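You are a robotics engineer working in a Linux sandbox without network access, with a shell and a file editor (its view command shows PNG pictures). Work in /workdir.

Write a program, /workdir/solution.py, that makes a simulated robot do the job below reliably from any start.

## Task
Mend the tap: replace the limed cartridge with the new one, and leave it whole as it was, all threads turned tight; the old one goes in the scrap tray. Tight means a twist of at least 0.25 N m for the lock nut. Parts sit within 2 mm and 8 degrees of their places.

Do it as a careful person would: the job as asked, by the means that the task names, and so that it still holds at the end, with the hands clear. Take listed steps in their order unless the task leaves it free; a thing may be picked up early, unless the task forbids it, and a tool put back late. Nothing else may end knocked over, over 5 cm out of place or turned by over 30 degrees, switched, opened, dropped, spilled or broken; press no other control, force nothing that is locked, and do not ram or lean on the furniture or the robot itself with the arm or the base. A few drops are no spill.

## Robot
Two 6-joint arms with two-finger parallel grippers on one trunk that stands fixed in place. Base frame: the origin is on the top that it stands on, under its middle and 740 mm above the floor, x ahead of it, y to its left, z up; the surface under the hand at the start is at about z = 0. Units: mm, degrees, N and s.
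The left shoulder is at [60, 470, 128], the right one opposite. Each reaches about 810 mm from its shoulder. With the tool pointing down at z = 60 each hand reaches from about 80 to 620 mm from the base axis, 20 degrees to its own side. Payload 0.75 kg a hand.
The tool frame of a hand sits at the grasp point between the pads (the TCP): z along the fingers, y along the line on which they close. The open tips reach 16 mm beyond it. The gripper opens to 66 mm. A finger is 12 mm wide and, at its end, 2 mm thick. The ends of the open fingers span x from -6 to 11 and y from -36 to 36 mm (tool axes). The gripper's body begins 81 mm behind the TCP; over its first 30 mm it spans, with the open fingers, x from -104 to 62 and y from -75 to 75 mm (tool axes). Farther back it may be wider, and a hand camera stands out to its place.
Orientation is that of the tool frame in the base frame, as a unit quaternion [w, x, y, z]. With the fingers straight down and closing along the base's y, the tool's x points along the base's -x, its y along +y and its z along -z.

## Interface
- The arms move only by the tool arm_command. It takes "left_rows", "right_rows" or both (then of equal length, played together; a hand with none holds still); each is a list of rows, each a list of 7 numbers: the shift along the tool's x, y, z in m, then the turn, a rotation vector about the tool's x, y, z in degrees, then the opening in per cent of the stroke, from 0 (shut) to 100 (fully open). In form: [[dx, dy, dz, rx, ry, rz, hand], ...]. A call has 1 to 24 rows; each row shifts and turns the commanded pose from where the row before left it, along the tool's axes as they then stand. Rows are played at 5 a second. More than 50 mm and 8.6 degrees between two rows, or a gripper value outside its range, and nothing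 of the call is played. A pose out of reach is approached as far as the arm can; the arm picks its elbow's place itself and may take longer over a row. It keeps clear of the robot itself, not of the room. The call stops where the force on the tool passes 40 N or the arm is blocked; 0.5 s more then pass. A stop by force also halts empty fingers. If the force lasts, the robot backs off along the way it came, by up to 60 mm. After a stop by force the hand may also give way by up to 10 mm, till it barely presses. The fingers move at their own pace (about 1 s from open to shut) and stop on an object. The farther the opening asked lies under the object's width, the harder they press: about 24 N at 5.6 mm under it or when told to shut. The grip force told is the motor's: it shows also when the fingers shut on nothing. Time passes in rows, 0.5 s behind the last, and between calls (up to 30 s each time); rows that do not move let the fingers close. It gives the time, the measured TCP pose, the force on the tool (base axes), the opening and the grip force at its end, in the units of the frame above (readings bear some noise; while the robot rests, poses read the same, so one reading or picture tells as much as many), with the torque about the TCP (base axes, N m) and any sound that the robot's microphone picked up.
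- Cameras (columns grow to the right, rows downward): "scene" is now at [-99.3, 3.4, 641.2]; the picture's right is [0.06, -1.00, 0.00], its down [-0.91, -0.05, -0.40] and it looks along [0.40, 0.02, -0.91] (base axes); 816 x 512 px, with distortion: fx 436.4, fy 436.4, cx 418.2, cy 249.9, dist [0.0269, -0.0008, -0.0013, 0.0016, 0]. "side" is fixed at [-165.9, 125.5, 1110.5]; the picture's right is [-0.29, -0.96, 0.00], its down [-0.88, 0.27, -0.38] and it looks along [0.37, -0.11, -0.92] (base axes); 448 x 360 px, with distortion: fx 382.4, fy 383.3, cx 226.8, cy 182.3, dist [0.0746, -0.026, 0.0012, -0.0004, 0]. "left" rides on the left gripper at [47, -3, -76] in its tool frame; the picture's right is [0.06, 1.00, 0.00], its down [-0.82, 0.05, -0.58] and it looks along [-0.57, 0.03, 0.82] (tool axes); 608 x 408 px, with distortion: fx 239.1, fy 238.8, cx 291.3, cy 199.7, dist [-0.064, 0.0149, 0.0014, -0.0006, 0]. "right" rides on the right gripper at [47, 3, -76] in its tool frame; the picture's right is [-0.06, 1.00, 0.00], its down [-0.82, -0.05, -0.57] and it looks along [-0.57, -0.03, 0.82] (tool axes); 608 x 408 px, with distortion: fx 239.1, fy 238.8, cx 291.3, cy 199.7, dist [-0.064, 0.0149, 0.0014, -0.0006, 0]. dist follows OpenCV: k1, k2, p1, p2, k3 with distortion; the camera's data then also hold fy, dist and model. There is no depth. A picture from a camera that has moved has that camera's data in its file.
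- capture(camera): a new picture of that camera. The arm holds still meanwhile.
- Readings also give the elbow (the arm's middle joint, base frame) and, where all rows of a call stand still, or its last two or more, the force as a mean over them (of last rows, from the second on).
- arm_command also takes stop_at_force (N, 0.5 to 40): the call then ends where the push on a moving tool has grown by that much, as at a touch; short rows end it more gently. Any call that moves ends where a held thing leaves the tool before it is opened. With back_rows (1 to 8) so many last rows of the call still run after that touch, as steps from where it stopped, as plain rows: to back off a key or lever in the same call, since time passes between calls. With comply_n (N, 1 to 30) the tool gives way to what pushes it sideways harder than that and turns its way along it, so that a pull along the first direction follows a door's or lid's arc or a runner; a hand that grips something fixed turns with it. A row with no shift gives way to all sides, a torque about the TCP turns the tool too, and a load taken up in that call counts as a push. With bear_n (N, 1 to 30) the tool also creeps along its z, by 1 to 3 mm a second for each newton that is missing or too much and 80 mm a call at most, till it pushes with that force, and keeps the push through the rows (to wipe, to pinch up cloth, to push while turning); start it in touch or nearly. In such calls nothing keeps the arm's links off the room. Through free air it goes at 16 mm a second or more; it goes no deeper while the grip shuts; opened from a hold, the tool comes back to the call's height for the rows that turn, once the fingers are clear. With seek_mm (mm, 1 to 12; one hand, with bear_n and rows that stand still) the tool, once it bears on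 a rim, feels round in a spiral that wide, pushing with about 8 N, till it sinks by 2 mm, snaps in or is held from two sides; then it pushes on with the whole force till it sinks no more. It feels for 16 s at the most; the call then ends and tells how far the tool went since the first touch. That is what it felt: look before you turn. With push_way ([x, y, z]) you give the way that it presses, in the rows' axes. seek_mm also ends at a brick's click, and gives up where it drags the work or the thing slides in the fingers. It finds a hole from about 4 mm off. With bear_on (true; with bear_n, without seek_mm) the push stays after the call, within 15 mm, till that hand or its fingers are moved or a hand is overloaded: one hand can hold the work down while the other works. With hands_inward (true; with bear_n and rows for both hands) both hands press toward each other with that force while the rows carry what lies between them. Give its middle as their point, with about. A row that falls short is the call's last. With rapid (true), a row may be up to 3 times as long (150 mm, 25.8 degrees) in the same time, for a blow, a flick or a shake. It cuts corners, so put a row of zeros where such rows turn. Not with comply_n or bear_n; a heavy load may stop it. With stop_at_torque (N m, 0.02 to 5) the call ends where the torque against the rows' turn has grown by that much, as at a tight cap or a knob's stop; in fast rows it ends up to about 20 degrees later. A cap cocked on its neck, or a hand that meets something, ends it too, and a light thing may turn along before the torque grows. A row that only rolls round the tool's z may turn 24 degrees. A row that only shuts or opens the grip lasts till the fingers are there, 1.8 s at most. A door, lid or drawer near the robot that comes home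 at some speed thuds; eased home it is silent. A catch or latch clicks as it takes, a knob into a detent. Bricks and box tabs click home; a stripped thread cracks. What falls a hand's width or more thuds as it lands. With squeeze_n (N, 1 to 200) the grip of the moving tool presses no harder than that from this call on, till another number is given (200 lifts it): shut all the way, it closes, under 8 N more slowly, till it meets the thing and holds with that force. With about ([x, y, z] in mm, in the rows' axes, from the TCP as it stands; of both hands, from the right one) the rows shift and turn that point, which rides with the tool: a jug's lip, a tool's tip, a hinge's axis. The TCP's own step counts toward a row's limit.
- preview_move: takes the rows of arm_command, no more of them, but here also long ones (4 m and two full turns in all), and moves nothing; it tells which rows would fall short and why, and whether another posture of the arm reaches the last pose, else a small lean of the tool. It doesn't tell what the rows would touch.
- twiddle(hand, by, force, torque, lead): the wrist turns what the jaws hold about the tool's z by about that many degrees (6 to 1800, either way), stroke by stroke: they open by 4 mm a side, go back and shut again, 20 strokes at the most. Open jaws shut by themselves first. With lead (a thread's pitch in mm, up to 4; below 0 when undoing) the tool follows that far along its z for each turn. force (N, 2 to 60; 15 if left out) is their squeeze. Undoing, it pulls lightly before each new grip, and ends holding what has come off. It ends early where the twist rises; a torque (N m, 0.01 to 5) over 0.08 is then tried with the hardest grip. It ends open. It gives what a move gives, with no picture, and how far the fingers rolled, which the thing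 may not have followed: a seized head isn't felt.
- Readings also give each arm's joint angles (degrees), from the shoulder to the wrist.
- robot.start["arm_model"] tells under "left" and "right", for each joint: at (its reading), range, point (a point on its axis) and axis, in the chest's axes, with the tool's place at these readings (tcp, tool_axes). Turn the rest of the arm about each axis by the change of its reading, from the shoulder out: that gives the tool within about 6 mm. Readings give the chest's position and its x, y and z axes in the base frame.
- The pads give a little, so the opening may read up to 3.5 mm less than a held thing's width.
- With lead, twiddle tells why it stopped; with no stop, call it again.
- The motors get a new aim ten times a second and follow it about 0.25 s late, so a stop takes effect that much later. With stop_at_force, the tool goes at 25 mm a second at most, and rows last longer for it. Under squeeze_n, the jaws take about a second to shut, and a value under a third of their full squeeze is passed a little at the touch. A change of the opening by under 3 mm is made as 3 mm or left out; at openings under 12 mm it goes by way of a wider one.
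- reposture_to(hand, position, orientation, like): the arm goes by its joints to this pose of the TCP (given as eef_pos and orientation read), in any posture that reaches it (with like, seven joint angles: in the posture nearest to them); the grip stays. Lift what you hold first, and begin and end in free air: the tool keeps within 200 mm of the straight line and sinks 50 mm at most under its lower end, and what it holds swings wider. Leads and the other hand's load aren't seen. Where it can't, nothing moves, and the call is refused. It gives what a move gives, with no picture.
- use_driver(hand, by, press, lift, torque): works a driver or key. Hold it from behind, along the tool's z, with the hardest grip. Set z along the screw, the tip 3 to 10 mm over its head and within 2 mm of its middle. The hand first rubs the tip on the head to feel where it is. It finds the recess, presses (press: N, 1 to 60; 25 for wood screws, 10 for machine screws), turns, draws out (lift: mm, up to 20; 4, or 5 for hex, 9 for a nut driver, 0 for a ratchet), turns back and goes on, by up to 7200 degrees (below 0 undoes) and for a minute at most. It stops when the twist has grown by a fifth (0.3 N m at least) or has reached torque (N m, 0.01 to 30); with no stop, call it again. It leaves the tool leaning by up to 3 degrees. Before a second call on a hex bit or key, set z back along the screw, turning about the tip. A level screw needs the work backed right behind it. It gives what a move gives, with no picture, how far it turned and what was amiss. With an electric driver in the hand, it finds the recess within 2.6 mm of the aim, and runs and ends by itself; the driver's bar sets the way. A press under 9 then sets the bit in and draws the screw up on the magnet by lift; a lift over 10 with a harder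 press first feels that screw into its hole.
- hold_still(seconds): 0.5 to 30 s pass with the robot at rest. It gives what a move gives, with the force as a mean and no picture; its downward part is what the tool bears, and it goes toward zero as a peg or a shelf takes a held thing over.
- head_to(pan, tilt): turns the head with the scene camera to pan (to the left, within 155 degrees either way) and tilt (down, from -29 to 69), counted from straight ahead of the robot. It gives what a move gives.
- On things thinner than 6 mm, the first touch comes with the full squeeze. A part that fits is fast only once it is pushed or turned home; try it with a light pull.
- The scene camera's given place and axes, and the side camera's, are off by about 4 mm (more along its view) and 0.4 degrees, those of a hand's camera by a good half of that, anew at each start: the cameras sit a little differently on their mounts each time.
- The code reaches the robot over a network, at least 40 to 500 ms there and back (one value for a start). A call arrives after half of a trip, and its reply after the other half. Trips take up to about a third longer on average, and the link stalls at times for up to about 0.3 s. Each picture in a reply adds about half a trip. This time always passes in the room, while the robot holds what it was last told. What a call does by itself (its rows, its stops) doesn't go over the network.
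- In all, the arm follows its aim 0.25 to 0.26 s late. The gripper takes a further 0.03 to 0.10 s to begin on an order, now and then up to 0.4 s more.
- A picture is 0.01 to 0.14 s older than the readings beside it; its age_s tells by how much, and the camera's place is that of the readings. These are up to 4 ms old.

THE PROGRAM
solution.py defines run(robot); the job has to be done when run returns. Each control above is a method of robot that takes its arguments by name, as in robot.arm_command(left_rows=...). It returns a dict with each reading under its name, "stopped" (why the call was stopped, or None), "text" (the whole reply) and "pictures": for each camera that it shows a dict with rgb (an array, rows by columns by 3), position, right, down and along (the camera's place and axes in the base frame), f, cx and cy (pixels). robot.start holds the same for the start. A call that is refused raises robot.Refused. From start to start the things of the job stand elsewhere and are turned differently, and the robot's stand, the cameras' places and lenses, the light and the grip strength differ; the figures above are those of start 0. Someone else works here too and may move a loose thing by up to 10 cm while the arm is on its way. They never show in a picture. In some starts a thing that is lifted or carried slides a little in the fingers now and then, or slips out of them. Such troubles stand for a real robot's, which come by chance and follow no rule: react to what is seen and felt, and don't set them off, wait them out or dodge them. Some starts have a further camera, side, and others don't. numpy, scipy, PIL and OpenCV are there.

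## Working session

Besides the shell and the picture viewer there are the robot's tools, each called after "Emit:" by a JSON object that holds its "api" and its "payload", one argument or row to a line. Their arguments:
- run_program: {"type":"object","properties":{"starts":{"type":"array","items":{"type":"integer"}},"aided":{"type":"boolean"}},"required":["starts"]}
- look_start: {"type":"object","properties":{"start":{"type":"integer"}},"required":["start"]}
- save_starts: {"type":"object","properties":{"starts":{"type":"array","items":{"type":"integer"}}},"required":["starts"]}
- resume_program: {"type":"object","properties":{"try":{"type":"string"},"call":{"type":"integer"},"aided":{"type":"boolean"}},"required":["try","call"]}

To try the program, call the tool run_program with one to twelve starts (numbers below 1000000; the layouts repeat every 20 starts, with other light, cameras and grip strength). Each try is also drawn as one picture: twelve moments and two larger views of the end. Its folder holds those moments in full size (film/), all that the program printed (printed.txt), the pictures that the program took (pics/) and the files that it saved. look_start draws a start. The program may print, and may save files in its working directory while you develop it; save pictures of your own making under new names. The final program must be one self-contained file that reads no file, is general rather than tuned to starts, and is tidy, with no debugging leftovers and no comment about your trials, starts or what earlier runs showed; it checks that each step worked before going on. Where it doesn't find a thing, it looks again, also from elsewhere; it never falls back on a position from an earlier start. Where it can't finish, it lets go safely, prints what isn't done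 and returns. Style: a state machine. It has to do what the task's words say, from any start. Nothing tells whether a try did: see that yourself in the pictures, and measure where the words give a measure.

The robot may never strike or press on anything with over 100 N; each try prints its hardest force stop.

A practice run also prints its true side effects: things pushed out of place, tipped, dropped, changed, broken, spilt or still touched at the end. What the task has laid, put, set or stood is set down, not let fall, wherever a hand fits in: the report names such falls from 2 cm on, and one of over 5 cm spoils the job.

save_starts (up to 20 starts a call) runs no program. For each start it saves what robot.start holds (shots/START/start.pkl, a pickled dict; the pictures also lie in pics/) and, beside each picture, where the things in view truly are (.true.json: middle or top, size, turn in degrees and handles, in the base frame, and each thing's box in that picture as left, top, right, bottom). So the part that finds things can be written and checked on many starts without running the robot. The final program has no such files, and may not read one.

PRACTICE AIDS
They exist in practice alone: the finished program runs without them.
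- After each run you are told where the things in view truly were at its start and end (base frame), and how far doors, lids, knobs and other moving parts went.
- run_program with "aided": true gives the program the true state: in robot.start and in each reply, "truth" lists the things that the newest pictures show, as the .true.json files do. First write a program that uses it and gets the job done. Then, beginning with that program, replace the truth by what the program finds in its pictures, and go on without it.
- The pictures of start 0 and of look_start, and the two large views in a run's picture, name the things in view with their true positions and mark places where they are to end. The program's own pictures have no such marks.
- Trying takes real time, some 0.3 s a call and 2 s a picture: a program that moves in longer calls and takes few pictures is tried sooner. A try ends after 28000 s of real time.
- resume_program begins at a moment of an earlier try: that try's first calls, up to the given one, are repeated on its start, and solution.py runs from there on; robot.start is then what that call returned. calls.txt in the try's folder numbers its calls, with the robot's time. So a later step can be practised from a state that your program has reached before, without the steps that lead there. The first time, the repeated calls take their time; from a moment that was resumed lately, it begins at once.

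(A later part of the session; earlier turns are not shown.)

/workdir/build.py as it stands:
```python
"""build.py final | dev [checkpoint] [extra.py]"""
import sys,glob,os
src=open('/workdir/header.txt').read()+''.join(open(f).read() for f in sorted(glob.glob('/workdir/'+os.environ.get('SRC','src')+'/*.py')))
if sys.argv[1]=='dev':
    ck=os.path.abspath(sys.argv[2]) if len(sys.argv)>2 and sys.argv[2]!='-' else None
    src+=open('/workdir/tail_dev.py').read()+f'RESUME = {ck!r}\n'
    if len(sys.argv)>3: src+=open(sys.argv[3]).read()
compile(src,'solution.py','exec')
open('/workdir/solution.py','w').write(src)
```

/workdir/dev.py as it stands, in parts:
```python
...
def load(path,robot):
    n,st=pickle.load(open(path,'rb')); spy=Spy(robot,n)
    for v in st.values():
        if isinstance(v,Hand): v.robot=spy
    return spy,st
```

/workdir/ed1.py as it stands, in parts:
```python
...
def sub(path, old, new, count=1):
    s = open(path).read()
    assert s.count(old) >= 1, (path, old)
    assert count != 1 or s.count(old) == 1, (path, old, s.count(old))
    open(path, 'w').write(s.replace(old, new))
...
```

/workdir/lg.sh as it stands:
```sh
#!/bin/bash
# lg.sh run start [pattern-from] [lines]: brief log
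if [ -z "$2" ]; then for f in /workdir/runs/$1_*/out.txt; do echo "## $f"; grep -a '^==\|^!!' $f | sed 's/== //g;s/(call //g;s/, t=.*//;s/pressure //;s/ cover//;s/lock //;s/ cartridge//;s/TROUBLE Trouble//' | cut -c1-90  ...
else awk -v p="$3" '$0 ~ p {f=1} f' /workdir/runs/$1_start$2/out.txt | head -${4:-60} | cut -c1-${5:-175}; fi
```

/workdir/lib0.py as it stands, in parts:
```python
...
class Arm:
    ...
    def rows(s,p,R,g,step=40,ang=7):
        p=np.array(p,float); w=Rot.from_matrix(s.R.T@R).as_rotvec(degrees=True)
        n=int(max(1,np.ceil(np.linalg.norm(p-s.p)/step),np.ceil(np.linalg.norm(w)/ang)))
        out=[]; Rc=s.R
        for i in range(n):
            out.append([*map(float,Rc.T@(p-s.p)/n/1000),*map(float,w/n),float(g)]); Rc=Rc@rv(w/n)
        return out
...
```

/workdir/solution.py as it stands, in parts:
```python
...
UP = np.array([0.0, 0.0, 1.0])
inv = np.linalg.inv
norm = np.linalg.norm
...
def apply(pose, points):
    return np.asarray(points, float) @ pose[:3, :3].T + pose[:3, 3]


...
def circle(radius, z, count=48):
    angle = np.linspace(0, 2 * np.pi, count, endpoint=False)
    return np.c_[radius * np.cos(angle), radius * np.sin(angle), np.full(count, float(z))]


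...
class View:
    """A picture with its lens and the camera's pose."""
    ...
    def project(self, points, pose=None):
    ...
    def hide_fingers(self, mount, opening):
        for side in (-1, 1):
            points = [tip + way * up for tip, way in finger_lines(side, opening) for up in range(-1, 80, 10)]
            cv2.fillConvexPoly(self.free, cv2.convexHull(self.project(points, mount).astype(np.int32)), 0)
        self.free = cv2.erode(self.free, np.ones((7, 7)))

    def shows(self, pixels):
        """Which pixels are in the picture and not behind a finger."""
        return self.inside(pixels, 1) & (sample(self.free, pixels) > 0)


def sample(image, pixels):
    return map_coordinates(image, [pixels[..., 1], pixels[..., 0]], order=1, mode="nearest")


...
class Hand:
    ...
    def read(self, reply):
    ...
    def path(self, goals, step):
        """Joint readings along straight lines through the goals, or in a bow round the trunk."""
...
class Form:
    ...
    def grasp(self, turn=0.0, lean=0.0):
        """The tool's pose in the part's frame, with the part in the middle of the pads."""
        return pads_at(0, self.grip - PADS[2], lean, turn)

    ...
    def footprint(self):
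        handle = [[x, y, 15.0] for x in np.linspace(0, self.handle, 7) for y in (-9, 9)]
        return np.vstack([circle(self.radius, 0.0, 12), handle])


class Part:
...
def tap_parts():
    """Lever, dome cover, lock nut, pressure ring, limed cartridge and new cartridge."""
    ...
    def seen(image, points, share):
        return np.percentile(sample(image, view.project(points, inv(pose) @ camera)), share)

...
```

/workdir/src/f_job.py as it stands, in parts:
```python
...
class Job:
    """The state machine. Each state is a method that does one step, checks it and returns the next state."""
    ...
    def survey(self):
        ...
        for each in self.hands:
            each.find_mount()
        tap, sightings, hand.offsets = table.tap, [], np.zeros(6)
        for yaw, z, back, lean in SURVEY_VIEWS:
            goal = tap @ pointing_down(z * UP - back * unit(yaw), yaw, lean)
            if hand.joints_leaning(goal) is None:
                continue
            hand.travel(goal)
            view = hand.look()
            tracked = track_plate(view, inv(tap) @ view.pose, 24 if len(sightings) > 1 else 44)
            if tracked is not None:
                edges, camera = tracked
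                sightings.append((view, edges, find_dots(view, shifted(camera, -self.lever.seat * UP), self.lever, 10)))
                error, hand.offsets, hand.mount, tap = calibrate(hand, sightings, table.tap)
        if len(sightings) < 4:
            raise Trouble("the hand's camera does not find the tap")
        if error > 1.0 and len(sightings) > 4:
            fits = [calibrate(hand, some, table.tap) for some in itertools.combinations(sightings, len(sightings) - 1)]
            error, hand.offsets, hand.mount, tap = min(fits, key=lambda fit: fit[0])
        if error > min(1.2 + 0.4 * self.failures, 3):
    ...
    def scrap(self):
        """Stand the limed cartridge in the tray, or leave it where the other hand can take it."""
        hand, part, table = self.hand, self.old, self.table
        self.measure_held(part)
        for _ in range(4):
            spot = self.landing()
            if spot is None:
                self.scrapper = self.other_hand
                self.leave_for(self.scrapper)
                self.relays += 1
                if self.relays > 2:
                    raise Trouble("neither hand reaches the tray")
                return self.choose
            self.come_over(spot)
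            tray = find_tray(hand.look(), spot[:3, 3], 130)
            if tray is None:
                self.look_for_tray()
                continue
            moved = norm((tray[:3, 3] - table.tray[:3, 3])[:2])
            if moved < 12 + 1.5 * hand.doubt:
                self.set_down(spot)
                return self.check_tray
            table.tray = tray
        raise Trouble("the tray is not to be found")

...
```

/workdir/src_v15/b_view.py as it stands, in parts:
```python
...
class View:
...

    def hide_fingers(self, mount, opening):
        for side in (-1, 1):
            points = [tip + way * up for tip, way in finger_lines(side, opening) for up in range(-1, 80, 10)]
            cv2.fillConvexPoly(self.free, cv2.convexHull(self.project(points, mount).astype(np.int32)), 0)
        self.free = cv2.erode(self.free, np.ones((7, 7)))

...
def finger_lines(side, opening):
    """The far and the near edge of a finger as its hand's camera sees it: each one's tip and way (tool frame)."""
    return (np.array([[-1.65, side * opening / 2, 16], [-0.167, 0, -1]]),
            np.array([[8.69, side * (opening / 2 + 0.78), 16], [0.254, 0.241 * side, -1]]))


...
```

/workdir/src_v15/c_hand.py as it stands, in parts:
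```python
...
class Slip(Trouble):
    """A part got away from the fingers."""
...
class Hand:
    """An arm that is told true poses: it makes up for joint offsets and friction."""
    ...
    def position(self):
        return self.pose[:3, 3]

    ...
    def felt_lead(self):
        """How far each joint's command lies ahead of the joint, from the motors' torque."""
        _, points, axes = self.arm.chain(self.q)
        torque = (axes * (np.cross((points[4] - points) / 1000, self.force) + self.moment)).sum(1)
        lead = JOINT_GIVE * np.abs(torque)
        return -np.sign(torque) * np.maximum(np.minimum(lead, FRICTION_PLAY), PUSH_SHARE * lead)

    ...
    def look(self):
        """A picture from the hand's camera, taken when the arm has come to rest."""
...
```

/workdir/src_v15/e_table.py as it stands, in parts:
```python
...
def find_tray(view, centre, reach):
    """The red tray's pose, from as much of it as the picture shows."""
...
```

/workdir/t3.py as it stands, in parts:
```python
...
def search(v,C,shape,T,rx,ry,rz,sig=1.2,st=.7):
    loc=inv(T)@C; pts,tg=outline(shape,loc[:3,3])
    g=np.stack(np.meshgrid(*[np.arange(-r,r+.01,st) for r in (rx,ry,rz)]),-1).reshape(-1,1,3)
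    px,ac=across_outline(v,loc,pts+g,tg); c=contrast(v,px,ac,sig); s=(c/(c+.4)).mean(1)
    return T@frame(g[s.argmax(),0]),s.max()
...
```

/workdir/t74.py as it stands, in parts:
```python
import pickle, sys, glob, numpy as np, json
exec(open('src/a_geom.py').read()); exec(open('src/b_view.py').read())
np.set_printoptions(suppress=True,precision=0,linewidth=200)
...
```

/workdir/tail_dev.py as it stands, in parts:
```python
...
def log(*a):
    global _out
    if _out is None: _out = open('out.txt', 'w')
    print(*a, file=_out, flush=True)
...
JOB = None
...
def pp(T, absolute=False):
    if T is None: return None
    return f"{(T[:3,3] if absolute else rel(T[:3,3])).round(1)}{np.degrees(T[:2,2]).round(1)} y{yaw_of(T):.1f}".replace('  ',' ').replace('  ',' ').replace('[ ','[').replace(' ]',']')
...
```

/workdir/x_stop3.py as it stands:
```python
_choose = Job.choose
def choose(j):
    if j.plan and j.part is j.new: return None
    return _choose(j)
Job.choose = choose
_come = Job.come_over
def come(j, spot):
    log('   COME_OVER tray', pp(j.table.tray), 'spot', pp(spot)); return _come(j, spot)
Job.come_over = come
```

Emit:
{"api": "run_program", "payload": {
  "starts": [1020,1022,1024,1025,1026,1028,1029,1030,1031,1033,1034,1038],
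  "aided": true
}}

```text
start 1020: the program ran to its end; ended at 415 s after 223 calls; force stops 0; side effects: none; picture: runs/084_start1020/film.png
truly, at the start (base frame, mm): cartridge middle [274.0, 257.0, 40.0], turned 58.0 degrees; dome cover middle [238.0, 170.0, 95.0], turned -90.0 degrees; tap lever middle [204.0, 170.0, 132.0], turned -90.0 degrees; scrap tray top [226.0, -127.0, 4.0], turned -107.0 degrees; leaflet middle [485.0, 219.0, 133.0], turned -103.0 degrees; toilet roll middle [418.0, -450.0, 49.0], turned -11.0 degrees
truly, at the end (base frame, mm): cartridge middle [274.0, 257.0, 40.0], turned 58.0 degrees; pressure ring middle [286.0, 48.0, 5.0], turned -90.0 degrees; dome cover middle [336.0, 347.0, 19.0], turned -91.0 degrees; tap lever middle [182.0, 37.0, 17.0], turned -90.0 degrees; lock nut middle [71.0, 194.0, 15.0], turned -31.0 degrees; limed cartridge middle [235.0, -121.0, 44.0], turned -92.0 degrees; scrap tray top [226.0, -127.0, 4.0], turned -107.0 degrees; toilet roll middle [418.0, -450.0, 49.0], turned -11.0 degrees; leaflet middle [485.0, 219.0, 133.0], turned -103.0 degrees; scrap tray middle [226.0, -127.0, 15.0], turned -107.0 degrees
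The lever is on the table.
The dome cover is on the table.
The lock nut is on the table.
The pressure ring is on the table.
The limed cartridge is in the tray.

start 1022: the program ran to its end; ended at 424 s after 232 calls; force stops 0; side effects: none; picture: runs/084_start1022/film.png
truly, at the start (base frame, mm): cartridge middle [270.0, 116.0, 40.0], turned -53.0 degrees; dome cover middle [388.0, 70.0, 95.0], turned -90.0 degrees; tap lever middle [354.0, 70.0, 132.0], turned -90.0 degrees; scrap tray top [255.0, -80.0, 4.0], turned -121.0 degrees; scrap tray middle [255.0, -80.0, 15.0], turned -121.0 degrees; toilet roll middle [568.0, -550.0, 49.0], turned -11.0 degrees; leaflet middle [635.0, 14.0, 133.0], turned -91.0 degrees
truly, at the end (base frame, mm): cartridge middle [270.0, 116.0, 40.0], turned -53.0 degrees; pressure ring middle [171.0, 178.0, 5.0], turned -90.0 degrees; dome cover middle [255.0, 260.0, 19.0], turned -91.0 degrees; tap lever middle [391.0, 240.0, 17.0], turned -92.0 degrees; lock nut middle [362.0, 346.0, 15.0], turned -34.0 degrees; limed cartridge middle [271.0, -98.0, 44.0], turned -90.0 degrees; scrap tray top [255.0, -80.0, 4.0], turned -121.0 degrees; toilet roll middle [568.0, -550.0, 49.0], turned -11.0 degrees
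The lever is on the table.
The dome cover is on the table.
The lock nut is on the table.
The pressure ring is on the table.
The limed cartridge is in the tray.

start 1024: the program ran to its end; ended at 438 s after 238 calls; force stops 0; side effects: none; picture: runs/084_start1024/film.png
truly, at the start (base frame, mm): cartridge middle [414.0, 127.0, 40.0], turned 58.0 degrees; dome cover middle [338.0, 20.0, 95.0], turned -90.0 degrees; tap lever middle [304.0, 20.0, 132.0], turned -90.0 degrees; scrap tray top [236.0, -158.0, 4.0], turned -121.0 degrees; scrap tray middle [236.0, -158.0, 15.0], turned -121.0 degrees; leaflet middle [606.0, 2.0, 133.0], turned -101.0 degrees
truly, at the end (base frame, mm): cartridge middle [414.0, 127.0, 40.0], turned 58.0 degrees; pressure ring middle [239.0, 271.0, 5.0], turned -93.0 degrees; dome cover middle [336.0, 246.0, 19.0], turned -90.0 degrees; tap lever middle [243.0, 162.0, 17.0], turned -89.0 degrees; lock nut middle [401.0, 276.0, 15.0], turned -31.0 degrees; limed cartridge middle [247.0, -162.0, 44.0], turned -82.0 degrees; scrap tray top [236.0, -158.0, 4.0], turned -121.0 degrees; toilet roll middle [518.0, -600.0, 49.0], turned -11.0 degrees; scrap tray middle [236.0, -158.0, 15.0], turned -121.0 degrees; airer arm middle [598.0, -320.0, 6.0], turned 6.0 degrees
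The lever is on the table.
The dome cover is on the table.
Setback: the lock nut slipped.
The lock nut is on the table.
The pressure ring is on the table.
The limed cartridge is in the tray.

start 1025: the program ran to its end; ended at 427 s after 234 calls; force stops 0; side effects: none; picture: runs/084_start1025/film.png
truly, at the start (base frame, mm): cartridge middle [145.0, 218.0, 40.0], turned 123.0 degrees; dome cover middle [238.0, 170.0, 95.0], turned -90.0 degrees; tap lever middle [204.0, 170.0, 132.0], turned -90.0 degrees; scrap tray top [151.0, -110.0, 4.0], turned -93.0 degrees; toilet roll middle [418.0, -450.0, 49.0], turned -11.0 degrees; leaflet middle [468.0, 186.0, 133.0], turned -97.0 degrees
truly, at the end (base frame, mm): cartridge middle [145.0, 218.0, 40.0], turned 123.0 degrees; pressure ring middle [154.0, 49.0, 5.0], turned -90.0 degrees; dome cover middle [215.0, 36.0, 19.0], turned -90.0 degrees; tap lever middle [281.0, 313.0, 17.0], turned -91.0 degrees; lock nut middle [286.0, 48.0, 15.0], turned -34.0 degrees; limed cartridge middle [152.0, -108.0, 44.0], turned -60.0 degrees; scrap tray top [151.0, -110.0, 4.0], turned -93.0 degrees; toilet roll middle [418.0, -450.0, 49.0], turned -11.0 degrees; leaflet middle [468.0, 186.0, 133.0], turned -97.0 degrees
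The lever is on the table.
The dome cover is on the table.
The lock nut is on the table.
The pressure ring is on the table.
The limed cartridge is in the tray.

start 1026: the program ran to its end; ended at 449 s after 249 calls; force stops 0; side effects: none; picture: runs/084_start1026/film.png
truly, at the start (base frame, mm): cartridge middle [94.0, 196.0, 40.0], turned -95.0 degrees; dome cover middle [188.0, 70.0, 95.0], turned -90.0 degrees; tap lever middle [154.0, 70.0, 132.0], turned -90.0 degrees; scrap tray top [91.0, -208.0, 4.0], turned -79.0 degrees; leaflet middle [424.0, -1.0, 133.0], turned -81.0 degrees; scrap tray middle [91.0, -208.0, 15.0], turned -79.0 degrees; airer arm middle [448.0, -270.0, 6.0], turned 6.0 degrees
truly, at the end (base frame, mm): cartridge middle [94.0, 196.0, 40.0], turned -95.0 degrees; pressure ring middle [248.0, 191.0, 5.0], turned -91.0 degrees; dome cover middle [187.0, 189.0, 19.0], turned -91.0 degrees; tap lever middle [214.0, 265.0, 17.0], turned -90.0 degrees; lock nut middle [304.0, 349.0, 15.0], turned -34.0 degrees; limed cartridge middle [79.0, -208.0, 44.0], turned -94.0 degrees; scrap tray top [91.0, -208.0, 4.0], turned -79.0 degrees; toilet roll middle [368.0, -550.0, 49.0], turned -11.0 degrees; airer arm middle [448.0, -270.0, 6.0], turned 6.0 degrees; scrap tray middle [91.0, -208.0, 15.0], turned -79.0 degrees
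The lever is on the table.
The dome cover is on the table.
The lock nut is on the table.
The pressure ring is on the table.
Setback: the limed cartridge is no longer where it was.
The limed cartridge is in the tray.

start 1028: the program ran to its end; ended at 442 s after 219 calls; force stops 0; side effects: none; picture: runs/084_start1028/film.png
truly, at the start (base frame, mm): cartridge middle [293.0, 163.0, 40.0], turned 29.0 degrees; dome cover middle [188.0, 70.0, 95.0], turned -90.0 degrees; tap lever middle [154.0, 70.0, 132.0], turned -90.0 degrees; scrap tray top [21.0, -180.0, 4.0], turned -129.0 degrees; leaflet middle [443.0, 102.0, 133.0], turned -90.0 degrees; toilet roll middle [368.0, -550.0, 49.0], turned -11.0 degrees; airer arm middle [448.0, -270.0, 6.0], turned 6.0 degrees
truly, at the end (base frame, mm): cartridge middle [293.0, 163.0, 40.0], turned 29.0 degrees; pressure ring middle [315.0, 368.0, 5.0], turned -91.0 degrees; dome cover middle [264.0, 297.0, 19.0], turned -90.0 degrees; tap lever middle [123.0, 215.0, 17.0], turned -91.0 degrees; lock nut middle [204.0, 261.0, 15.0], turned -34.0 degrees; limed cartridge middle [15.0, -165.0, 44.0], turned -84.0 degrees; scrap tray top [21.0, -180.0, 4.0], turned -129.0 degrees; toilet roll middle [368.0, -550.0, 49.0], turned -11.0 degrees; airer arm middle [448.0, -270.0, 6.0], turned 6.0 degrees; leaflet middle [443.0, 102.0, 133.0], turned -90.0 degrees
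The lever is on the table.
The dome cover is on the table.
The lock nut is on the table.
The pressure ring is on the table.
The limed cartridge is in the tray.

start 1029: the program ran to its end; ended at 308 s after 180 calls; force stops 0; side effects: none; picture: runs/084_start1029/film.png
truly, at the start (base frame, mm): cartridge middle [340.0, 116.0, 40.0], turned 75.0 degrees; dome cover middle [238.0, 170.0, 95.0], turned -90.0 degrees; tap lever middle [204.0, 170.0, 132.0], turned -90.0 degrees; scrap tray top [231.0, -19.0, 4.0], turned -109.0 degrees; toilet roll middle [418.0, -450.0, 49.0], turned -11.0 degrees; leaflet middle [529.0, 116.0, 133.0], turned -87.0 degrees
truly, at the end (base frame, mm): cartridge middle [340.0, 116.0, 40.0], turned 75.0 degrees; pressure ring middle [73.0, 218.0, 5.0], turned -90.0 degrees; dome cover middle [359.0, 375.0, 19.0], turned -90.0 degrees; tap lever middle [254.0, 316.0, 17.0], turned -92.0 degrees; lock nut middle [358.0, 279.0, 15.0], turned -33.0 degrees; limed cartridge middle [237.0, -20.0, 44.0], turned -89.0 degrees; scrap tray top [231.0, -19.0, 4.0], turned -109.0 degrees; scrap tray middle [231.0, -19.0, 15.0], turned -109.0 degrees; toilet roll middle [418.0, -450.0, 49.0], turned -11.0 degrees; leaflet middle [529.0, 116.0, 133.0], turned -87.0 degrees; airer arm middle [498.0, -170.0, 6.0], turned 6.0 degrees
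The lever is on the table.
The dome cover is on the table.
The lock nut is on the table.
The pressure ring is on the table.
The limed cartridge is in the tray.

start 1030: the program ran to its end; ended at 412 s after 209 calls; force stops 0; side effects: none; picture: runs/084_start1030/film.png
truly, at the start (base frame, mm): cartridge middle [240.0, 143.0, 40.0], turned 48.0 degrees; dome cover middle [338.0, 170.0, 95.0], turned -90.0 degrees; tap lever middle [304.0, 170.0, 132.0], turned -90.0 degrees; scrap tray top [167.0, -73.0, 4.0], turned -87.0 degrees; toilet roll middle [518.0, -450.0, 49.0], turned -11.0 degrees; leaflet middle [567.0, 106.0, 133.0], turned -86.0 degrees
truly, at the end (base frame, mm): cartridge middle [240.0, 143.0, 40.0], turned 48.0 degrees; pressure ring middle [210.0, 255.0, 5.0], turned -91.0 degrees; dome cover middle [115.0, 206.0, 19.0], turned -90.0 degrees; tap lever middle [297.0, 315.0, 17.0], turned -91.0 degrees; lock nut middle [401.0, 303.0, 15.0], turned -41.0 degrees; limed cartridge middle [170.0, -73.0, 44.0], turned -59.0 degrees; scrap tray top [167.0, -73.0, 4.0], turned -87.0 degrees; scrap tray middle [167.0, -73.0, 15.0], turned -87.0 degrees; toilet roll middle [518.0, -450.0, 49.0], turned -11.0 degrees
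The lever is on the table.
The dome cover is on the table.
The lock nut is on the table.
The pressure ring is on the table.
Setback: the tray is not to be found.
The limed cartridge is in the tray.

start 1031: the program ran to its end; ended at 424 s after 238 calls; force stops 0; side effects: none; picture: runs/084_start1031/film.png
truly, at the start (base frame, mm): cartridge middle [344.0, 105.0, 40.0], turned -157.0 degrees; dome cover middle [338.0, 20.0, 95.0], turned -90.0 degrees; tap lever middle [304.0, 20.0, 132.0], turned -90.0 degrees; scrap tray top [277.0, -183.0, 4.0], turned -122.0 degrees; scrap tray middle [277.0, -183.0, 15.0], turned -122.0 degrees; leaflet middle [545.0, 4.0, 133.0], turned -72.0 degrees; airer arm middle [598.0, -320.0, 6.0], turned 6.0 degrees
truly, at the end (base frame, mm): cartridge middle [344.0, 105.0, 40.0], turned -157.0 degrees; pressure ring middle [148.0, 212.0, 5.0], turned -91.0 degrees; dome cover middle [256.0, 222.0, 19.0], turned -90.0 degrees; tap lever middle [164.0, 139.0, 17.0], turned -89.0 degrees; lock nut middle [338.0, 284.0, 15.0], turned -34.0 degrees; limed cartridge middle [281.0, -180.0, 44.0], turned -89.0 degrees; scrap tray top [277.0, -183.0, 4.0], turned -122.0 degrees; toilet roll middle [518.0, -600.0, 49.0], turned -11.0 degrees; scrap tray middle [277.0, -183.0, 15.0], turned -122.0 degrees; airer arm middle [598.0, -320.0, 6.0], turned 6.0 degrees
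The lever is on the table.
The dome cover is on the table.
The lock nut is on the table.
The pressure ring is on the table.
The limed cartridge is in the tray.

start 1033: the program ran to its end; ended at 403 s after 209 calls; force stops 0; side effects: none; picture: runs/084_start1033/film.png
truly, at the start (base frame, mm): cartridge middle [221.0, 274.0, 40.0], turned -34.0 degrees; dome cover middle [338.0, 120.0, 95.0], turned -90.0 degrees; tap lever middle [304.0, 120.0, 132.0], turned -90.0 degrees; scrap tray top [172.0, -59.0, 4.0], turned -84.0 degrees; toilet roll middle [518.0, -500.0, 49.0], turned -11.0 degrees
truly, at the end (base frame, mm): cartridge middle [221.0, 274.0, 40.0], turned -34.0 degrees; pressure ring middle [183.0, 72.0, 5.0], turned -90.0 degrees; dome cover middle [145.0, 169.0, 19.0], turned -89.0 degrees; tap lever middle [366.0, 275.0, 17.0], turned -90.0 degrees; limed cartridge middle [171.0, -58.0, 44.0], turned -90.0 degrees; scrap tray top [172.0, -59.0, 4.0], turned -84.0 degrees; scrap tray middle [172.0, -59.0, 15.0], turned -84.0 degrees; toilet roll middle [518.0, -500.0, 49.0], turned -11.0 degrees; leaflet middle [551.0, 73.0, 133.0], turned -93.0 degrees
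The lever is on the table.
The dome cover is on the table.
Setback: the lock nut slipped.
The lock nut is on the table.
The pressure ring is on the table.
Setback: the tray is not to be found.
The limed cartridge is in the tray.

start 1034: the program ran to its end; ended at 328 s after 180 calls; force stops 0; side effects: none; picture: runs/084_start1034/film.png
truly, at the start (base frame, mm): cartridge middle [400.0, 49.0, 40.0], turned -55.0 degrees; dome cover middle [338.0, 170.0, 95.0], turned -90.0 degrees; tap lever middle [304.0, 170.0, 132.0], turned -90.0 degrees; scrap tray top [207.0, -9.0, 4.0], turned -116.0 degrees; toilet roll middle [518.0, -450.0, 49.0], turned -11.0 degrees; leaflet middle [589.0, 233.0, 133.0], turned -97.0 degrees
truly, at the end (base frame, mm): cartridge middle [400.0, 49.0, 40.0], turned -55.0 degrees; pressure ring middle [214.0, 256.0, 5.0], turned -90.0 degrees; dome cover middle [430.0, 314.0, 19.0], turned -91.0 degrees; tap lever middle [300.0, 314.0, 17.0], turned -90.0 degrees; lock nut middle [118.0, 208.0, 15.0], turned -33.0 degrees; limed cartridge middle [207.0, -9.0, 44.0], turned -89.0 degrees; scrap tray top [207.0, -9.0, 4.0], turned -116.0 degrees; scrap tray middle [207.0, -9.0, 15.0], turned -116.0 degrees; toilet roll middle [518.0, -450.0, 49.0], turned -11.0 degrees
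The lever is on the table.
The dome cover is on the table.
The lock nut is on the table.
The pressure ring is on the table.
The limed cartridge is in the tray.

start 1038: the program ran to its end; ended at 375 s after 221 calls; force stops 0; side effects: none; picture: runs/084_start1038/film.png
truly, at the start (base frame, mm): cartridge middle [312.0, 359.0, 40.0], turned -54.0 degrees; dome cover middle [288.0, 220.0, 95.0], turned -90.0 degrees; tap lever middle [254.0, 220.0, 132.0], turned -90.0 degrees; scrap tray top [284.0, -93.0, 4.0], turned -127.0 degrees; leaflet middle [545.0, 284.0, 133.0], turned -75.0 degrees; toilet roll middle [468.0, -400.0, 49.0], turned -11.0 degrees
truly, at the end (base frame, mm): cartridge middle [312.0, 359.0, 40.0], turned -54.0 degrees; pressure ring middle [169.0, 136.0, 5.0], turned -90.0 degrees; dome cover middle [300.0, 87.0, 19.0], turned -90.0 degrees; tap lever middle [185.0, 75.0, 17.0], turned -90.0 degrees; lock nut middle [107.0, 160.0, 15.0], turned -34.0 degrees; limed cartridge middle [289.0, -94.0, 44.0], turned -89.0 degrees; scrap tray top [284.0, -93.0, 4.0], turned -127.0 degrees; toilet roll middle [468.0, -400.0, 49.0], turned -11.0 degrees; leaflet middle [545.0, 284.0, 133.0], turned -75.0 degrees
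The lever is on the table.
The dome cover is on the table.
The lock nut is on the table.
The pressure ring is on the table.
Setback: the limed cartridge slipped.
The limed cartridge is in the tray.
```

```bash
cd /workdir && for f in runs/084_*/out.txt; do echo "## $f"; awk '/^== /{s=$2} s=="scrap"' $f | grep -a 'COME_OVER\|find_tray' | cut -c1-110 | sed 's/  */ /g;s/\[0. 0.\]//g;s/\[-*0. -*0.\]//g' | head -8; done; ./lg.sh 084 1034 'scrap limed' 16 150 | sed 's/  */ /g;s/{.*//'; ./lg.sh 084 1033 'scrap limed' 22 150 | sed 's/  */ /g;s/{.*//'
```

```text
## runs/084_start1020/out.txt
 COME_OVER tray [-4.3 -300. 0.] y72.4 spot [-4.3 -300. 4.] y0.9
 find_tray [-7.3 -309. 0.] y72.0
## runs/084_start1022/out.txt
 COME_OVER tray [-127.8 -145.8 0.] y59.6 spot [-133.9 -128.9 4.] y-30.4
 find_tray [-112.9 -164.9 0.] y54.0
 COME_OVER tray [-112.9 -164.9 0.] y54.0 spot [-112.9 -164.9 4.] y-0.4
 find_tray [-130.9 -146.9 0.] y60.0
## runs/084_start1024/out.txt
 COME_OVER tray [-99.7 -176.6 0.] y59.9 spot [-99.7 -176.6 4.] y0.1
 find_tray [-105.7 -170.6 0.] y54.0
## runs/084_start1025/out.txt
 COME_OVER tray [-84.8 -282.1 0.] y84.2 spot [-84.8 -282.1 4.] y0.6
 find_tray [-45.8 -282.1 0.] y-90.0
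 COME_OVER tray [-45.8 -282.1 0.] y-90.0 spot [-45.8 -282.1 4.] y0.6
 find_tray [-87.8 -279.1 0.] y84.0
 COME_OVER tray [-87.8 -279.1 0.] y84.0 spot [-87.8 -279.1 4.] y30.6
 find_tray [-87.8 -282.1 0.] y84.0
## runs/084_start1026/out.txt
 COME_OVER tray [-112.7 -280.6 0.] y-72.0 spot [-112.7 -280.6 4.] y-0.3
 find_tray [-109.7 -280.6 0.] y-72.0
## runs/084_start1028/out.txt
 COME_OVER tray [-165.3 -253.2 0.] y48.2 spot [-165.3 -253.2 4.] y0.4
 find_tray [-168.3 -271.2 0.] y42.0
## runs/084_start1029/out.txt
 COME_OVER tray [-4. -187.2 0.] y72.0 spot [-4. -187.2 4.] y-0.1
 find_tray [-7. -187.2 0.] y66.0
## runs/084_start1030/out.txt
 COME_OVER tray [-165.9 -243.8 0.] y-83.6 spot [-165.9 -243.8 4.] y0.2
 find_tray [-141.9 -240.8 0.] y-90.0
 COME_OVER tray [-141.9 -240.8 0.] y-90.0 spot [-141.9 -240.8 4.] y0.2
 find_tray [-165.9 -240.8 0.] y-84.0
 COME_OVER tray [-165.9 -240.8 0.] y-84.0 spot [-165.9 -240.8 4.] y0.2
 find_tray [-138.9 -240.8 0.] y-90.0
 COME_OVER tray [-138.9 -240.8 0.] y-90.0 spot [-138.9 -240.8 4.] y0.2
 find_tray [-168.9 -243.8 0.] y-84.0
## runs/084_start1031/out.txt
 COME_OVER tray [-55.4 -203.2 0.] y60.0 spot [-55.4 -203.2 4.] y0.5
 find_tray [-61.4 -203.2 0.] y60.0
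## runs/084_start1033/out.txt
 COME_OVER tray [-162.7 -180.8 0.] y-83.8 spot [-162.7 -180.8 4.] y0.2
 find_tray [-138.7 -177.8 0.] y-84.0
 COME_OVER tray [-138.7 -177.8 0.] y-84.0 spot [-138.7 -177.8 4.] y0.2
 find_tray [-162.7 -180.8 0.] y-84.0
 COME_OVER tray [-162.7 -180.8 0.] y-84.0 spot [-162.7 -180.8 4.] y0.2
 find_tray [-138.7 -177.8 0.] y-84.0
 COME_OVER tray [-138.7 -177.8 0.] y-84.0 spot [-138.7 -177.8 4.] y0.2
 find_tray [-165.7 -180.8 0.] y-84.0
## runs/084_start1034/out.txt
 COME_OVER tray [-131.6 -179.9 0.] y66.4 spot [-131.6 -179.9 4.] y0.2
 find_tray [-128.6 -179.9 0.] y60.0
## runs/084_start1038/out.txt
 COME_OVER tray [-2.3 -316.9 0.] y53.9 spot [-2.3 -316.9 4.] y0.2
 find_tray [-11.3 -310.9 0.] y54.0
== scrap limed cartridge (call 161, t=299)
 [163] LOOK limed cartridge=[ -7.3 1.9 158. ]/-90.0/t1
 sight_dots limed cartridge: [2.7 0.3 62.3][-0.2 0.] y-179.4
 COME_OVER tray [-131.6 -179.9 0.][0. 0.] y66.4 spot [-131.6 -179.9 4.][0. 0.] y0.2
 [164] l4 [-56.4 -73.8 183.][-0.1 0.2] y-179.5 F=[-4 5 -3] Mz=-0.08 w=22.5 
 [165] l5 sforce=12 [-56.8 -69.2 108.8][-0.1 -0.1] y-179.4 F=[-1 -1 2] Mz=-0.08 w=22.5 
 [166] l10 [-134.8 -179.5 107.2][-0.3 0.3] y-178.8 F=[-1 4 0] Mz=-0.07 w=22.5 
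 [168] LOOK limed cartridge=[-140.3 -177.1 81. ]/-89.0/t1
 find_tray [-128.6 -179.9 0.][0. 0.] y60.0
 [169] l3 sforce=12 [-132.8 -179.1 75.][0.2 0.2] y-179.1 F=[0 0 1] Mz=0.08 w=22.5 
 [170] l2 [-132.7 -178.2 71.6][-0.1 0.2] y-179.1 F=[0 2 0] Mz=0.04 w=22.5 
 [171] l2 [-132.8 -180. 69.8][-0.4 -0.2] y-179.0 F=[ 1 -3 8] Mz=0.08 w=22.5 
 [172] l2 [-132.7 -180. 69.9][-0.4 -0.3] y-179.0 F=[-1 0 6] Mz=0.04 w=22.5 
 [173] l2 [-132.6 -179.8 70.][-0.5 -0.6] y-179.0 F=[0 1 7] Mz=0.1 w=22.5 
 [174] l2 [-132.7 -179.8 69.9][-0.5 -0.6] y-179.0 F=[-1 3 9] Mz=0.03 w=22.5 
 [175] l1 opening=40.6 [-132.6 -179.6 69.9][-0.5 -0.5] y-179.0 F=[-1 1 0] Mz=0.0 w=40.6 
== scrap limed cartridge (call 168, t=326)
 [170] LOOK limed cartridge=[ 1.3 -2.3 160. ]/-90.0/t1
 sight_dots limed cartridge: [2.7 0.2 62.2][0.1 0.] y-179.2
 COME_OVER tray [-162.7 -180.8 0.][0. 0.] y-83.8 spot [-162.7 -180.8 4.][0. 0.] y0.2
 [171] l5 [-80.2 -81.7 184.4][0.6 -0.2] y-179.6 F=[-3 7 -2] Mz=-0.07 w=22.6 
 [172] l6 sforce=12 [-73.5 -79.6 109.8][0.1 0.2] y-178.7 F=[0 0 2] Mz=0.05 w=22.6 
 [173] l11 [-166.2 -181. 105.7][0.4 0.3] y-179.0 F=[-1 10 -3] Mz=-0.11 w=22.6 
 [175] LOOK limed cartridge=[-163.7 -181.3 81. ]/-89.0/t1
 find_tray [-138.7 -177.8 0.][0. 0.] y-84.0
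 COME_OVER tray [-138.7 -177.8 0.][0. 0.] y-84.0 spot [-138.7 -177.8 4.][0. 0.] y0.2
 [176] l9 [-166.1 -180.8 181.][0.6 0.1] y-179.1 F=[-2 11 -4] Mz=0.1 w=22.6 
 [177] l2 [-136.5 -177.3 181.7][0. 0.2] y-178.1 F=[-3 10 -4] Mz=0.08 w=22.6 
 [179] LOOK limed cartridge=[-133.7 -177.3 157. ]/-89.0/t0
 find_tray [-162.7 -180.8 0.][0. 0.] y-84.0
 COME_OVER tray [-162.7 -180.8 0.][0. 0.] y-84.0 spot [-162.7 -180.8 4.][0. 0.] y0.2
 [180] l5 [-47.2 -118.9 175.3][-0.3 0.3] y-178.8 F=[ 5 -10 1] Mz=0.06 w=22.6 
 [181] l5 sforce=12 [-47.6 -118.8 109.6][-0.3 -0.1] y-179.2 F=[ 0 -2 2] Mz=0.06 w=22.6 
 [182] l10 [-165.7 -180.1 109.][0.8 -0.1] y-179.3 F=[ 0 9 -2] Mz=-0.08 w=22.6 
 [184] LOOK limed cartridge=[-162.7 -180.3 84. ]/-90.0/t1
 find_tray [-138.7 -177.8 0.][0. 0.] y-84.0
 COME_OVER tray [-138.7 -177.8 0.][0. 0.] y-84.0 spot [-138.7 -177.8 4.][0. 0.] y0.2
 [185] l8 [-165.5 -180.9 182.9][0.8 -0.3] y-179.5 F=[-2 10 -4] Mz=0.05 w=22.6 
```

```bash
cd /workdir && python3 build.py final && cat > t77.py <<'E'
import pickle, glob, re, os, numpy as np
exec(open('solution.py').read())
np.set_printoptions(suppress=True,precision=2,linewidth=200)
ims=[]
for f in sorted(glob.glob('runs/084*/out.txt')):
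    L=open(f,errors='ignore').read().split('\n'); spot=None; out=[]
    for i,l in enumerate(L):
        m=re.search(r'COME_OVER.*spot \[(\S+) +(\S+) +4',l)
        if m: spot=np.array([float(m[1]),float(m[2]),4])
        m=re.match(r'\s+\[(\d+)\] LOOK',l)
        if m and spot is not None:
            s=pickle.load(open(os.path.dirname(f)+f'/snap_{int(m[1]):03d}.pkl','rb')); v=View(s['pic'],s['pose']); v.hide_fingers(s['mount'],s['width'])
            p=spot+s['axis'][:3,3]; spot=None; row=[]
            im=s['pic']['rgb'][:,:,::-1].copy()
            for r in (30,36,42):
                px=v.project(circle(r,0)+p); seen=v.shows(px); red=sample(v.redness,px)>0.15
                row.append((seen.sum(),round(red[seen].mean(),2)))
                for q,a,b in zip(px,seen,red): cv2.circle(im,tuple(int(x) for x in q),1,(0,255,0) if a and b else (255,255,0) if a else (90,90,90),-1)
            print(f[9:-8],m[1],round(s['tool'][2,3]),[(int(a),float(b)) for a,b in row]); out.append(im)
    ims.append(out[0][:260,100:500])
cv2.imwrite('v/m.png',np.vstack([np.hstack(ims[i:i+3]) for i in (0,3,9)]))
E
python3 t77.py
```

```text
start1020 206 110 [(46, 0.72), (42, 0.81), (40, 0.85)]
start1022 173 107 [(46, 0.7), (42, 0.81), (40, 0.82)]
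start1022 213 109 [(48, 0.67), (44, 0.77), (41, 0.83)]
start1024 220 105 [(47, 0.7), (43, 0.79), (42, 0.83)]
start1025 203 105 [(47, 0.7), (44, 0.77), (40, 0.82)]
start1025 209 105 [(48, 0.48), (44, 0.5), (41, 0.49)]
start1025 215 108 [(47, 0.68), (44, 0.77), (41, 0.83)]
start1026 233 105 [(48, 0.65), (46, 0.72), (42, 0.83)]
start1028 202 110 [(48, 0.67), (48, 0.71), (44, 0.82)]
start1029 168 108 [(48, 0.69), (46, 0.74), (43, 0.81)]
start1030 172 108 [(48, 0.69), (46, 0.76), (43, 0.84)]
start1030 176 181 [(48, 0.71), (48, 0.73), (48, 0.67)]
start1030 182 114 [(48, 0.71), (48, 0.73), (45, 0.8)]
start1030 188 106 [(48, 0.67), (44, 0.77), (42, 0.64)]
start1030 196 113 [(48, 0.71), (48, 0.75), (45, 0.8)]
start1031 220 106 [(48, 0.69), (44, 0.77), (42, 0.83)]
start1033 175 106 [(48, 0.69), (46, 0.74), (44, 0.82)]
start1033 179 182 [(48, 0.69), (48, 0.71), (48, 0.73)]
start1033 184 109 [(48, 0.67), (46, 0.74), (44, 0.82)]
start1033 190 107 [(48, 0.71), (48, 0.71), (44, 0.82)]
start1033 198 113 [(48, 0.69), (48, 0.71), (45, 0.8)]
start1034 168 107 [(48, 0.69), (47, 0.72), (43, 0.84)]
start1038 202 106 [(48, 0.69), (46, 0.76), (43, 0.84)]
```

View /workdir/v/m.png

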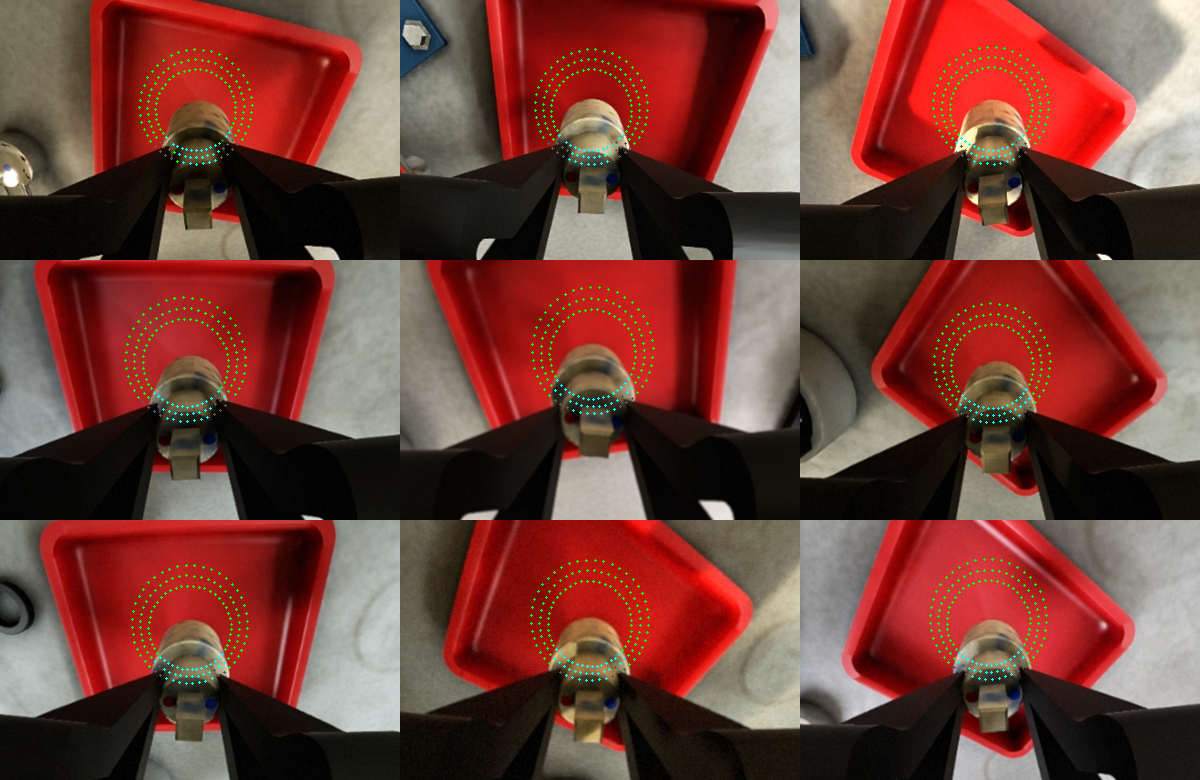

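```bash
cd /workdir && cat > t78.py <<'E'
import pickle, glob, re, os, numpy as np
exec(open('solution.py').read())
np.set_printoptions(suppress=True,precision=0,linewidth=200)
part=tap_parts()[4]
E={}
for f in sorted(glob.glob('runs/084*/out.txt'))+sorted(glob.glob('runs/07[789]*/out.txt')):
    L=open(f,errors='ignore').read().split('\n'); st=None
    for i,l in enumerate(L):
        if l.startswith('== '): st=l.split()[1]
        m=re.match(r'\s+\[(\d+)\] LOOK',l)
        if m and st=='scrap' and 'find_tray' in L[i+1]:
            s=pickle.load(open(os.path.dirname(f)+f'/snap_{int(m[1]):03d}.pkl','rb'))
            tr=[t for t in s['truth'] if t['name']=='scrap tray']
            if not tr or s['width']>26: continue
            tr=np.array(tr[0].get('top',tr[0].get('centre')))
            row=[]
            for top in (None,30,45,62,80):
                v=View(s['pic'],s['pose']); v.hide_fingers(s['mount'],s['width'])
                held=inv(part.grasp())
                if top:
                    pts=np.vstack([part.footprint(),part.footprint()+top*UP])
                    cv2.fillConvexPoly(v.free,cv2.convexHull(v.project(apply(held,pts),s['mount']).astype(np.int32)),0)
                r=find_tray(v,s['tool'][:3,3],130); e=(r[:3,3]-tr)[:2]; row.append(e)
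                E.setdefault((top,s['tool'][2,3]>150,s['side']),[]).append(norm(e))
            if '084' in f: print(f[9:-8],m[1],s['side'][0],round(s['tool'][2,3]),*row)
for k in sorted(E,key=str): print(k,len(E[k]),np.round(np.mean(E[k]),1),np.round(max(E[k]),1))
E
python3 t78.py; sed -n 55,68p src/e_table.py; grep -n "def best_box" -A22 src/e_table.py
```

```text
start1020 206 r 110 [  7. -10.] [  7. -10.] [  7. -10.] [  4. -10.] [  7. -10.]
start1022 173 l 107 [ 21. -19.] [ 12. -13.] [-6. -1.] [-9.  2.] [-6. -1.]
start1022 213 r 109 [-1.  1.] [-1.  1.] [-1.  1.] [-1.  1.] [-1.  1.]
start1024 220 r 105 [-4.  8.] [-4.  8.] [-4.  8.] [-4.  8.] [-4.  8.]
start1025 203 r 105 [41. -0.] [32. -0.] [20. -0.] [-7. -0.] [23. -0.]
start1025 209 r 105 [-3.  3.] [-3.  3.] [-3.  3.] [-3.  3.] [-0.  3.]
start1025 215 r 108 [-5.  2.] [-5.  2.] [-5.  2.] [-5.  2.] [-2.  2.]
start1026 233 r 105 [-9. -2.] [-9. -2.] [-9. -2.] [-15.  -2.] [-3.  1.]
start1028 202 r 110 [  1. -17.] [  1. -17.] [  1. -17.] [  1. -17.] [  1. -20.]
start1029 168 l 108 [-2. -2.] [-2. -2.] [-2. -2.] [-2. -2.] [-2. -2.]
start1030 172 l 108 [15. -2.] [15. -2.] [-12.  -2.] [-12.  -2.] [-9. -2.]
start1030 176 l 181 [-6. -1.] [-6. -1.] [-9. -1.] [-9. -1.] [-9. -1.]
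start1030 182 l 114 [16. -2.] [13. -2.] [-11.  -2.] [-11.  -2.] [-8. -2.]
start1030 188 l 106 [-10.  -3.] [-10.  -3.] [-10.  -3.] [-10.  -3.] [-10.  -3.]
start1030 196 l 113 [-11.  -2.] [-11.  -2.] [-11.  -2.] [-11.  -2.] [-11.  -2.]
start1031 220 r 106 [-3. -0.] [-3. -0.] [-3. -0.] [-0. -0.] [-3. -0.]
start1033 175 l 106 [26.  2.] [26.  2.] [-1. -1.] [-1. -1.] [ 2. -1.]
start1033 179 l 182 [ 4. -0.] [ 4. -0.] [ 1. -0.] [ 4. -0.] [ 4. -0.]
start1033 184 l 109 [23.  3.] [23.  3.] [-1.  0.] [-1.  0.] [5. 0.]
start1033 190 l 107 [ 2. -0.] [ 2. -0.] [ 2. -0.] [ 2. -0.] [ 2. -0.]
start1033 198 l 113 [13.  0.] [13.  0.] [7. 0.] [-2.  0.] [10.  0.]
start1034 168 l 107 [ 8. -3.] [ 8. -3.] [ 8. -3.] [ 8. -3.] [ 8. -3.]
start1038 202 r 106 [-7.  3.] [-7.  3.] [-7.  3.] [-7.  3.] [-7.  3.]
(30, np.False_, 'left') 11 13.1 25.6
(30, np.False_, 'right') 10 10.2 32.1
(30, np.True_, 'left') 10 4.6 8.2
(30, np.True_, 'right') 23 9.1 25.2
(45, np.False_, 'left') 11 6.8 11.7
(45, np.False_, 'right') 10 9.0 20.1
(45, np.True_, 'left') 10 4.3 8.8
(45, np.True_, 'right') 23 9.2 25.2
(62, np.False_, 'left') 11 6.6 11.7
(62, np.False_, 'right') 10 7.8 17.2
(62, np.True_, 'left') 10 4.6 8.8
(62, np.True_, 'right') 23 9.1 25.2
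(80, np.False_, 'left') 11 6.9 11.4
(80, np.False_, 'right') 10 8.6 23.1
(80, np.True_, 'left') 10 4.6 8.8
(80, np.True_, 'right') 23 9.1 25.2
(None, np.False_, 'left') 11 14.4 28.8
(None, np.False_, 'right') 10 11.1 41.1
(None, np.True_, 'left') 10 5.3 8.5
(None, np.True_, 'right') 23 9.4 25.2
    for yaw in np.arange(-40, 40.5, 1.0):
        facing = tap @ turned((0, 0, 0), yaw)
        pixels = view.project(apply(facing, np.stack([back, along, 0 * back], -1)))
        level = sample(light, pixels)
        front = np.maximum(np.roll(level, 4, 0), np.roll(level, 12, 0))
        step = np.clip(np.roll(level, -4, 0) - front, -0.1, 0.15) * view.shows(pixels)
        step = np.minimum(step, np.clip(np.roll(level, -3, 0) - np.roll(level, 1, 0), -0.1, 0.15))
        score = cv2.blur(step, (int(2 * LEAFLET_HALF / 5), 3), borderType=cv2.BORDER_CONSTANT)[12:-4]
        if score.max() > best[0]:
            k = score.argmax()
            best = score.max(), facing @ frame([back[12:-4].flat[k], along[12:-4].flat[k], 0])
    return best[1]


20:def best_box(evidence, grid, half, weigh, yaws):
21-    """The pose of the box whose template fits the evidence best, and its score."""
22-    pitch = grid[0, 1, 0] - grid[0, 0, 0]
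23-    patch = flat_grid(np.zeros(3), pitch * math.ceil((norm(half) + 20) / pitch), pitch)
24-    best = -np.inf, None
25-    for yaw in yaws:
26-        template = weigh(box_distance(patch @ rot([0, 0, yaw]), half)).astype(np.float32)
27-        score = cv2.filter2D(evidence.astype(np.float32), -1, template / template[template > 0].sum(),
28-                             borderType=cv2.BORDER_CONSTANT)
29-        if score.max() > best[0]:
30-            best = score.max(), frame(grid.reshape(-1, 3)[score.argmax()] * [1, 1, 0], rot([0, 0, yaw]))
31-    return best[1], best[0]
32-
33-
34-def find_tap(view):
35-    """The tap's pose, from its blue plate; its spout is on the robot's side."""
36-    grid = flat_grid(np.array([280.0, 0.0, PLATE_TOP]), 450, 3)
37-    pixels = view.project(grid)
38-    blue = (sample(view.blueness, pixels) > 0.15) & view.shows(pixels)
39-    tap, score = best_box(blue, grid, PLATE_HALF, lambda d: (np.abs(d + 9) < 8) - 0.7 * (np.abs(d - 8) < 6),
40-                          range(-40, 41, 5))
41-    tracked = track_plate(view, inv(tap) @ view.pose, 2) if score > 0.4 else None
42-    if tracked is None:
```

```bash
cd /workdir && python3 - <<'E'
from ed1 import *
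sub('src/b_view.py', '''    def hide_fingers(self, mount, opening):
        for side in (-1, 1):
            points = [tip + way * up for tip, way in finger_lines(side, opening) for up in range(-1, 80, 10)]
            cv2.fillConvexPoly(self.free, cv2.convexHull(self.project(points, mount).astype(np.int32)), 0)
''', '''    def hide(self, corners, camera):
        """Mark the pixels that a convex thing covers."""
        cv2.fillConvexPoly(self.free, cv2.convexHull(self.project(corners, camera).astype(np.int32)), 0)

    def hide_fingers(self, mount, opening):
        for side in (-1, 1):
            self.hide([tip + way * up for tip, way in finger_lines(side, opening) for up in range(-1, 80, 10)], mount)
''')
sub(J, '''            tray = find_tray(hand.look(), spot[:3, 3], 130)
''', '''            view = hand.look()
            view.hide(apply(part.held, np.vstack([part.footprint(), part.footprint() + part.grip * UP])), hand.mount)
            tray = find_tray(view, spot[:3, 3], 130)
''')
sub(J, "            if moved < 12 + 1.5 * hand.doubt:\n", "            if moved < 18 + hand.doubt:\n")
E
cat x_stop3.py > x_tray.py; cat >> x_tray.py <<'E'
TR = dict(done=False)
_send2 = Hand.send
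def send2(h, rows, **o):
    if h.load is JOB.old and not TR['done'] and 'opening' not in o and JOB.axis is not None:
        mode = int(round(JOB.axis[0, 3] / 50 - 0.76) + round(JOB.axis[1, 3] / 50 - 0.4)) % 3
        d = norm((h.position - JOB.table.tray[:3, 3])[:2])
        high = mode == 1 and o.get('stop_at_force') and 110 < d < 160 and h.position[2] > 160 and TR.get('in')
        low = mode == 2 and not o and 110 < d < 160 and h.position[2] < 125 and TR.get('in')
        if high or low:
            k = 0 if high else len(rows) - 3
            TR['done'] = True; w = 100 * min(66, h.width + 5) / 66
            rs = [[*map(float, r), 0.0 if i < k else w] for i, r in enumerate(rows[:k + 2])][:22]
            h.read(h.robot.arm_command(**{f'{h.side}_rows': rs + [[0] * 6 + [w]] * 2}))
            h.lead = h.felt_lead(); log('!! DROP', 'high' if high else 'low', pp(h.pose))
            raise Slip(f'dropped {"high beside" if high else "low over"} the tray')
    return _send2(h, rows, **o)
Hand.send = send2
_come2 = Job.come_over
def come2(j, spot):
    TR['in'] = True
    try: return _come2(j, spot)
    finally: TR['in'] = False
Job.come_over = come2
E
awk 'length>120' src/*.py; python3 build.py dev - x_tray.py
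```

```text
(no output)
```

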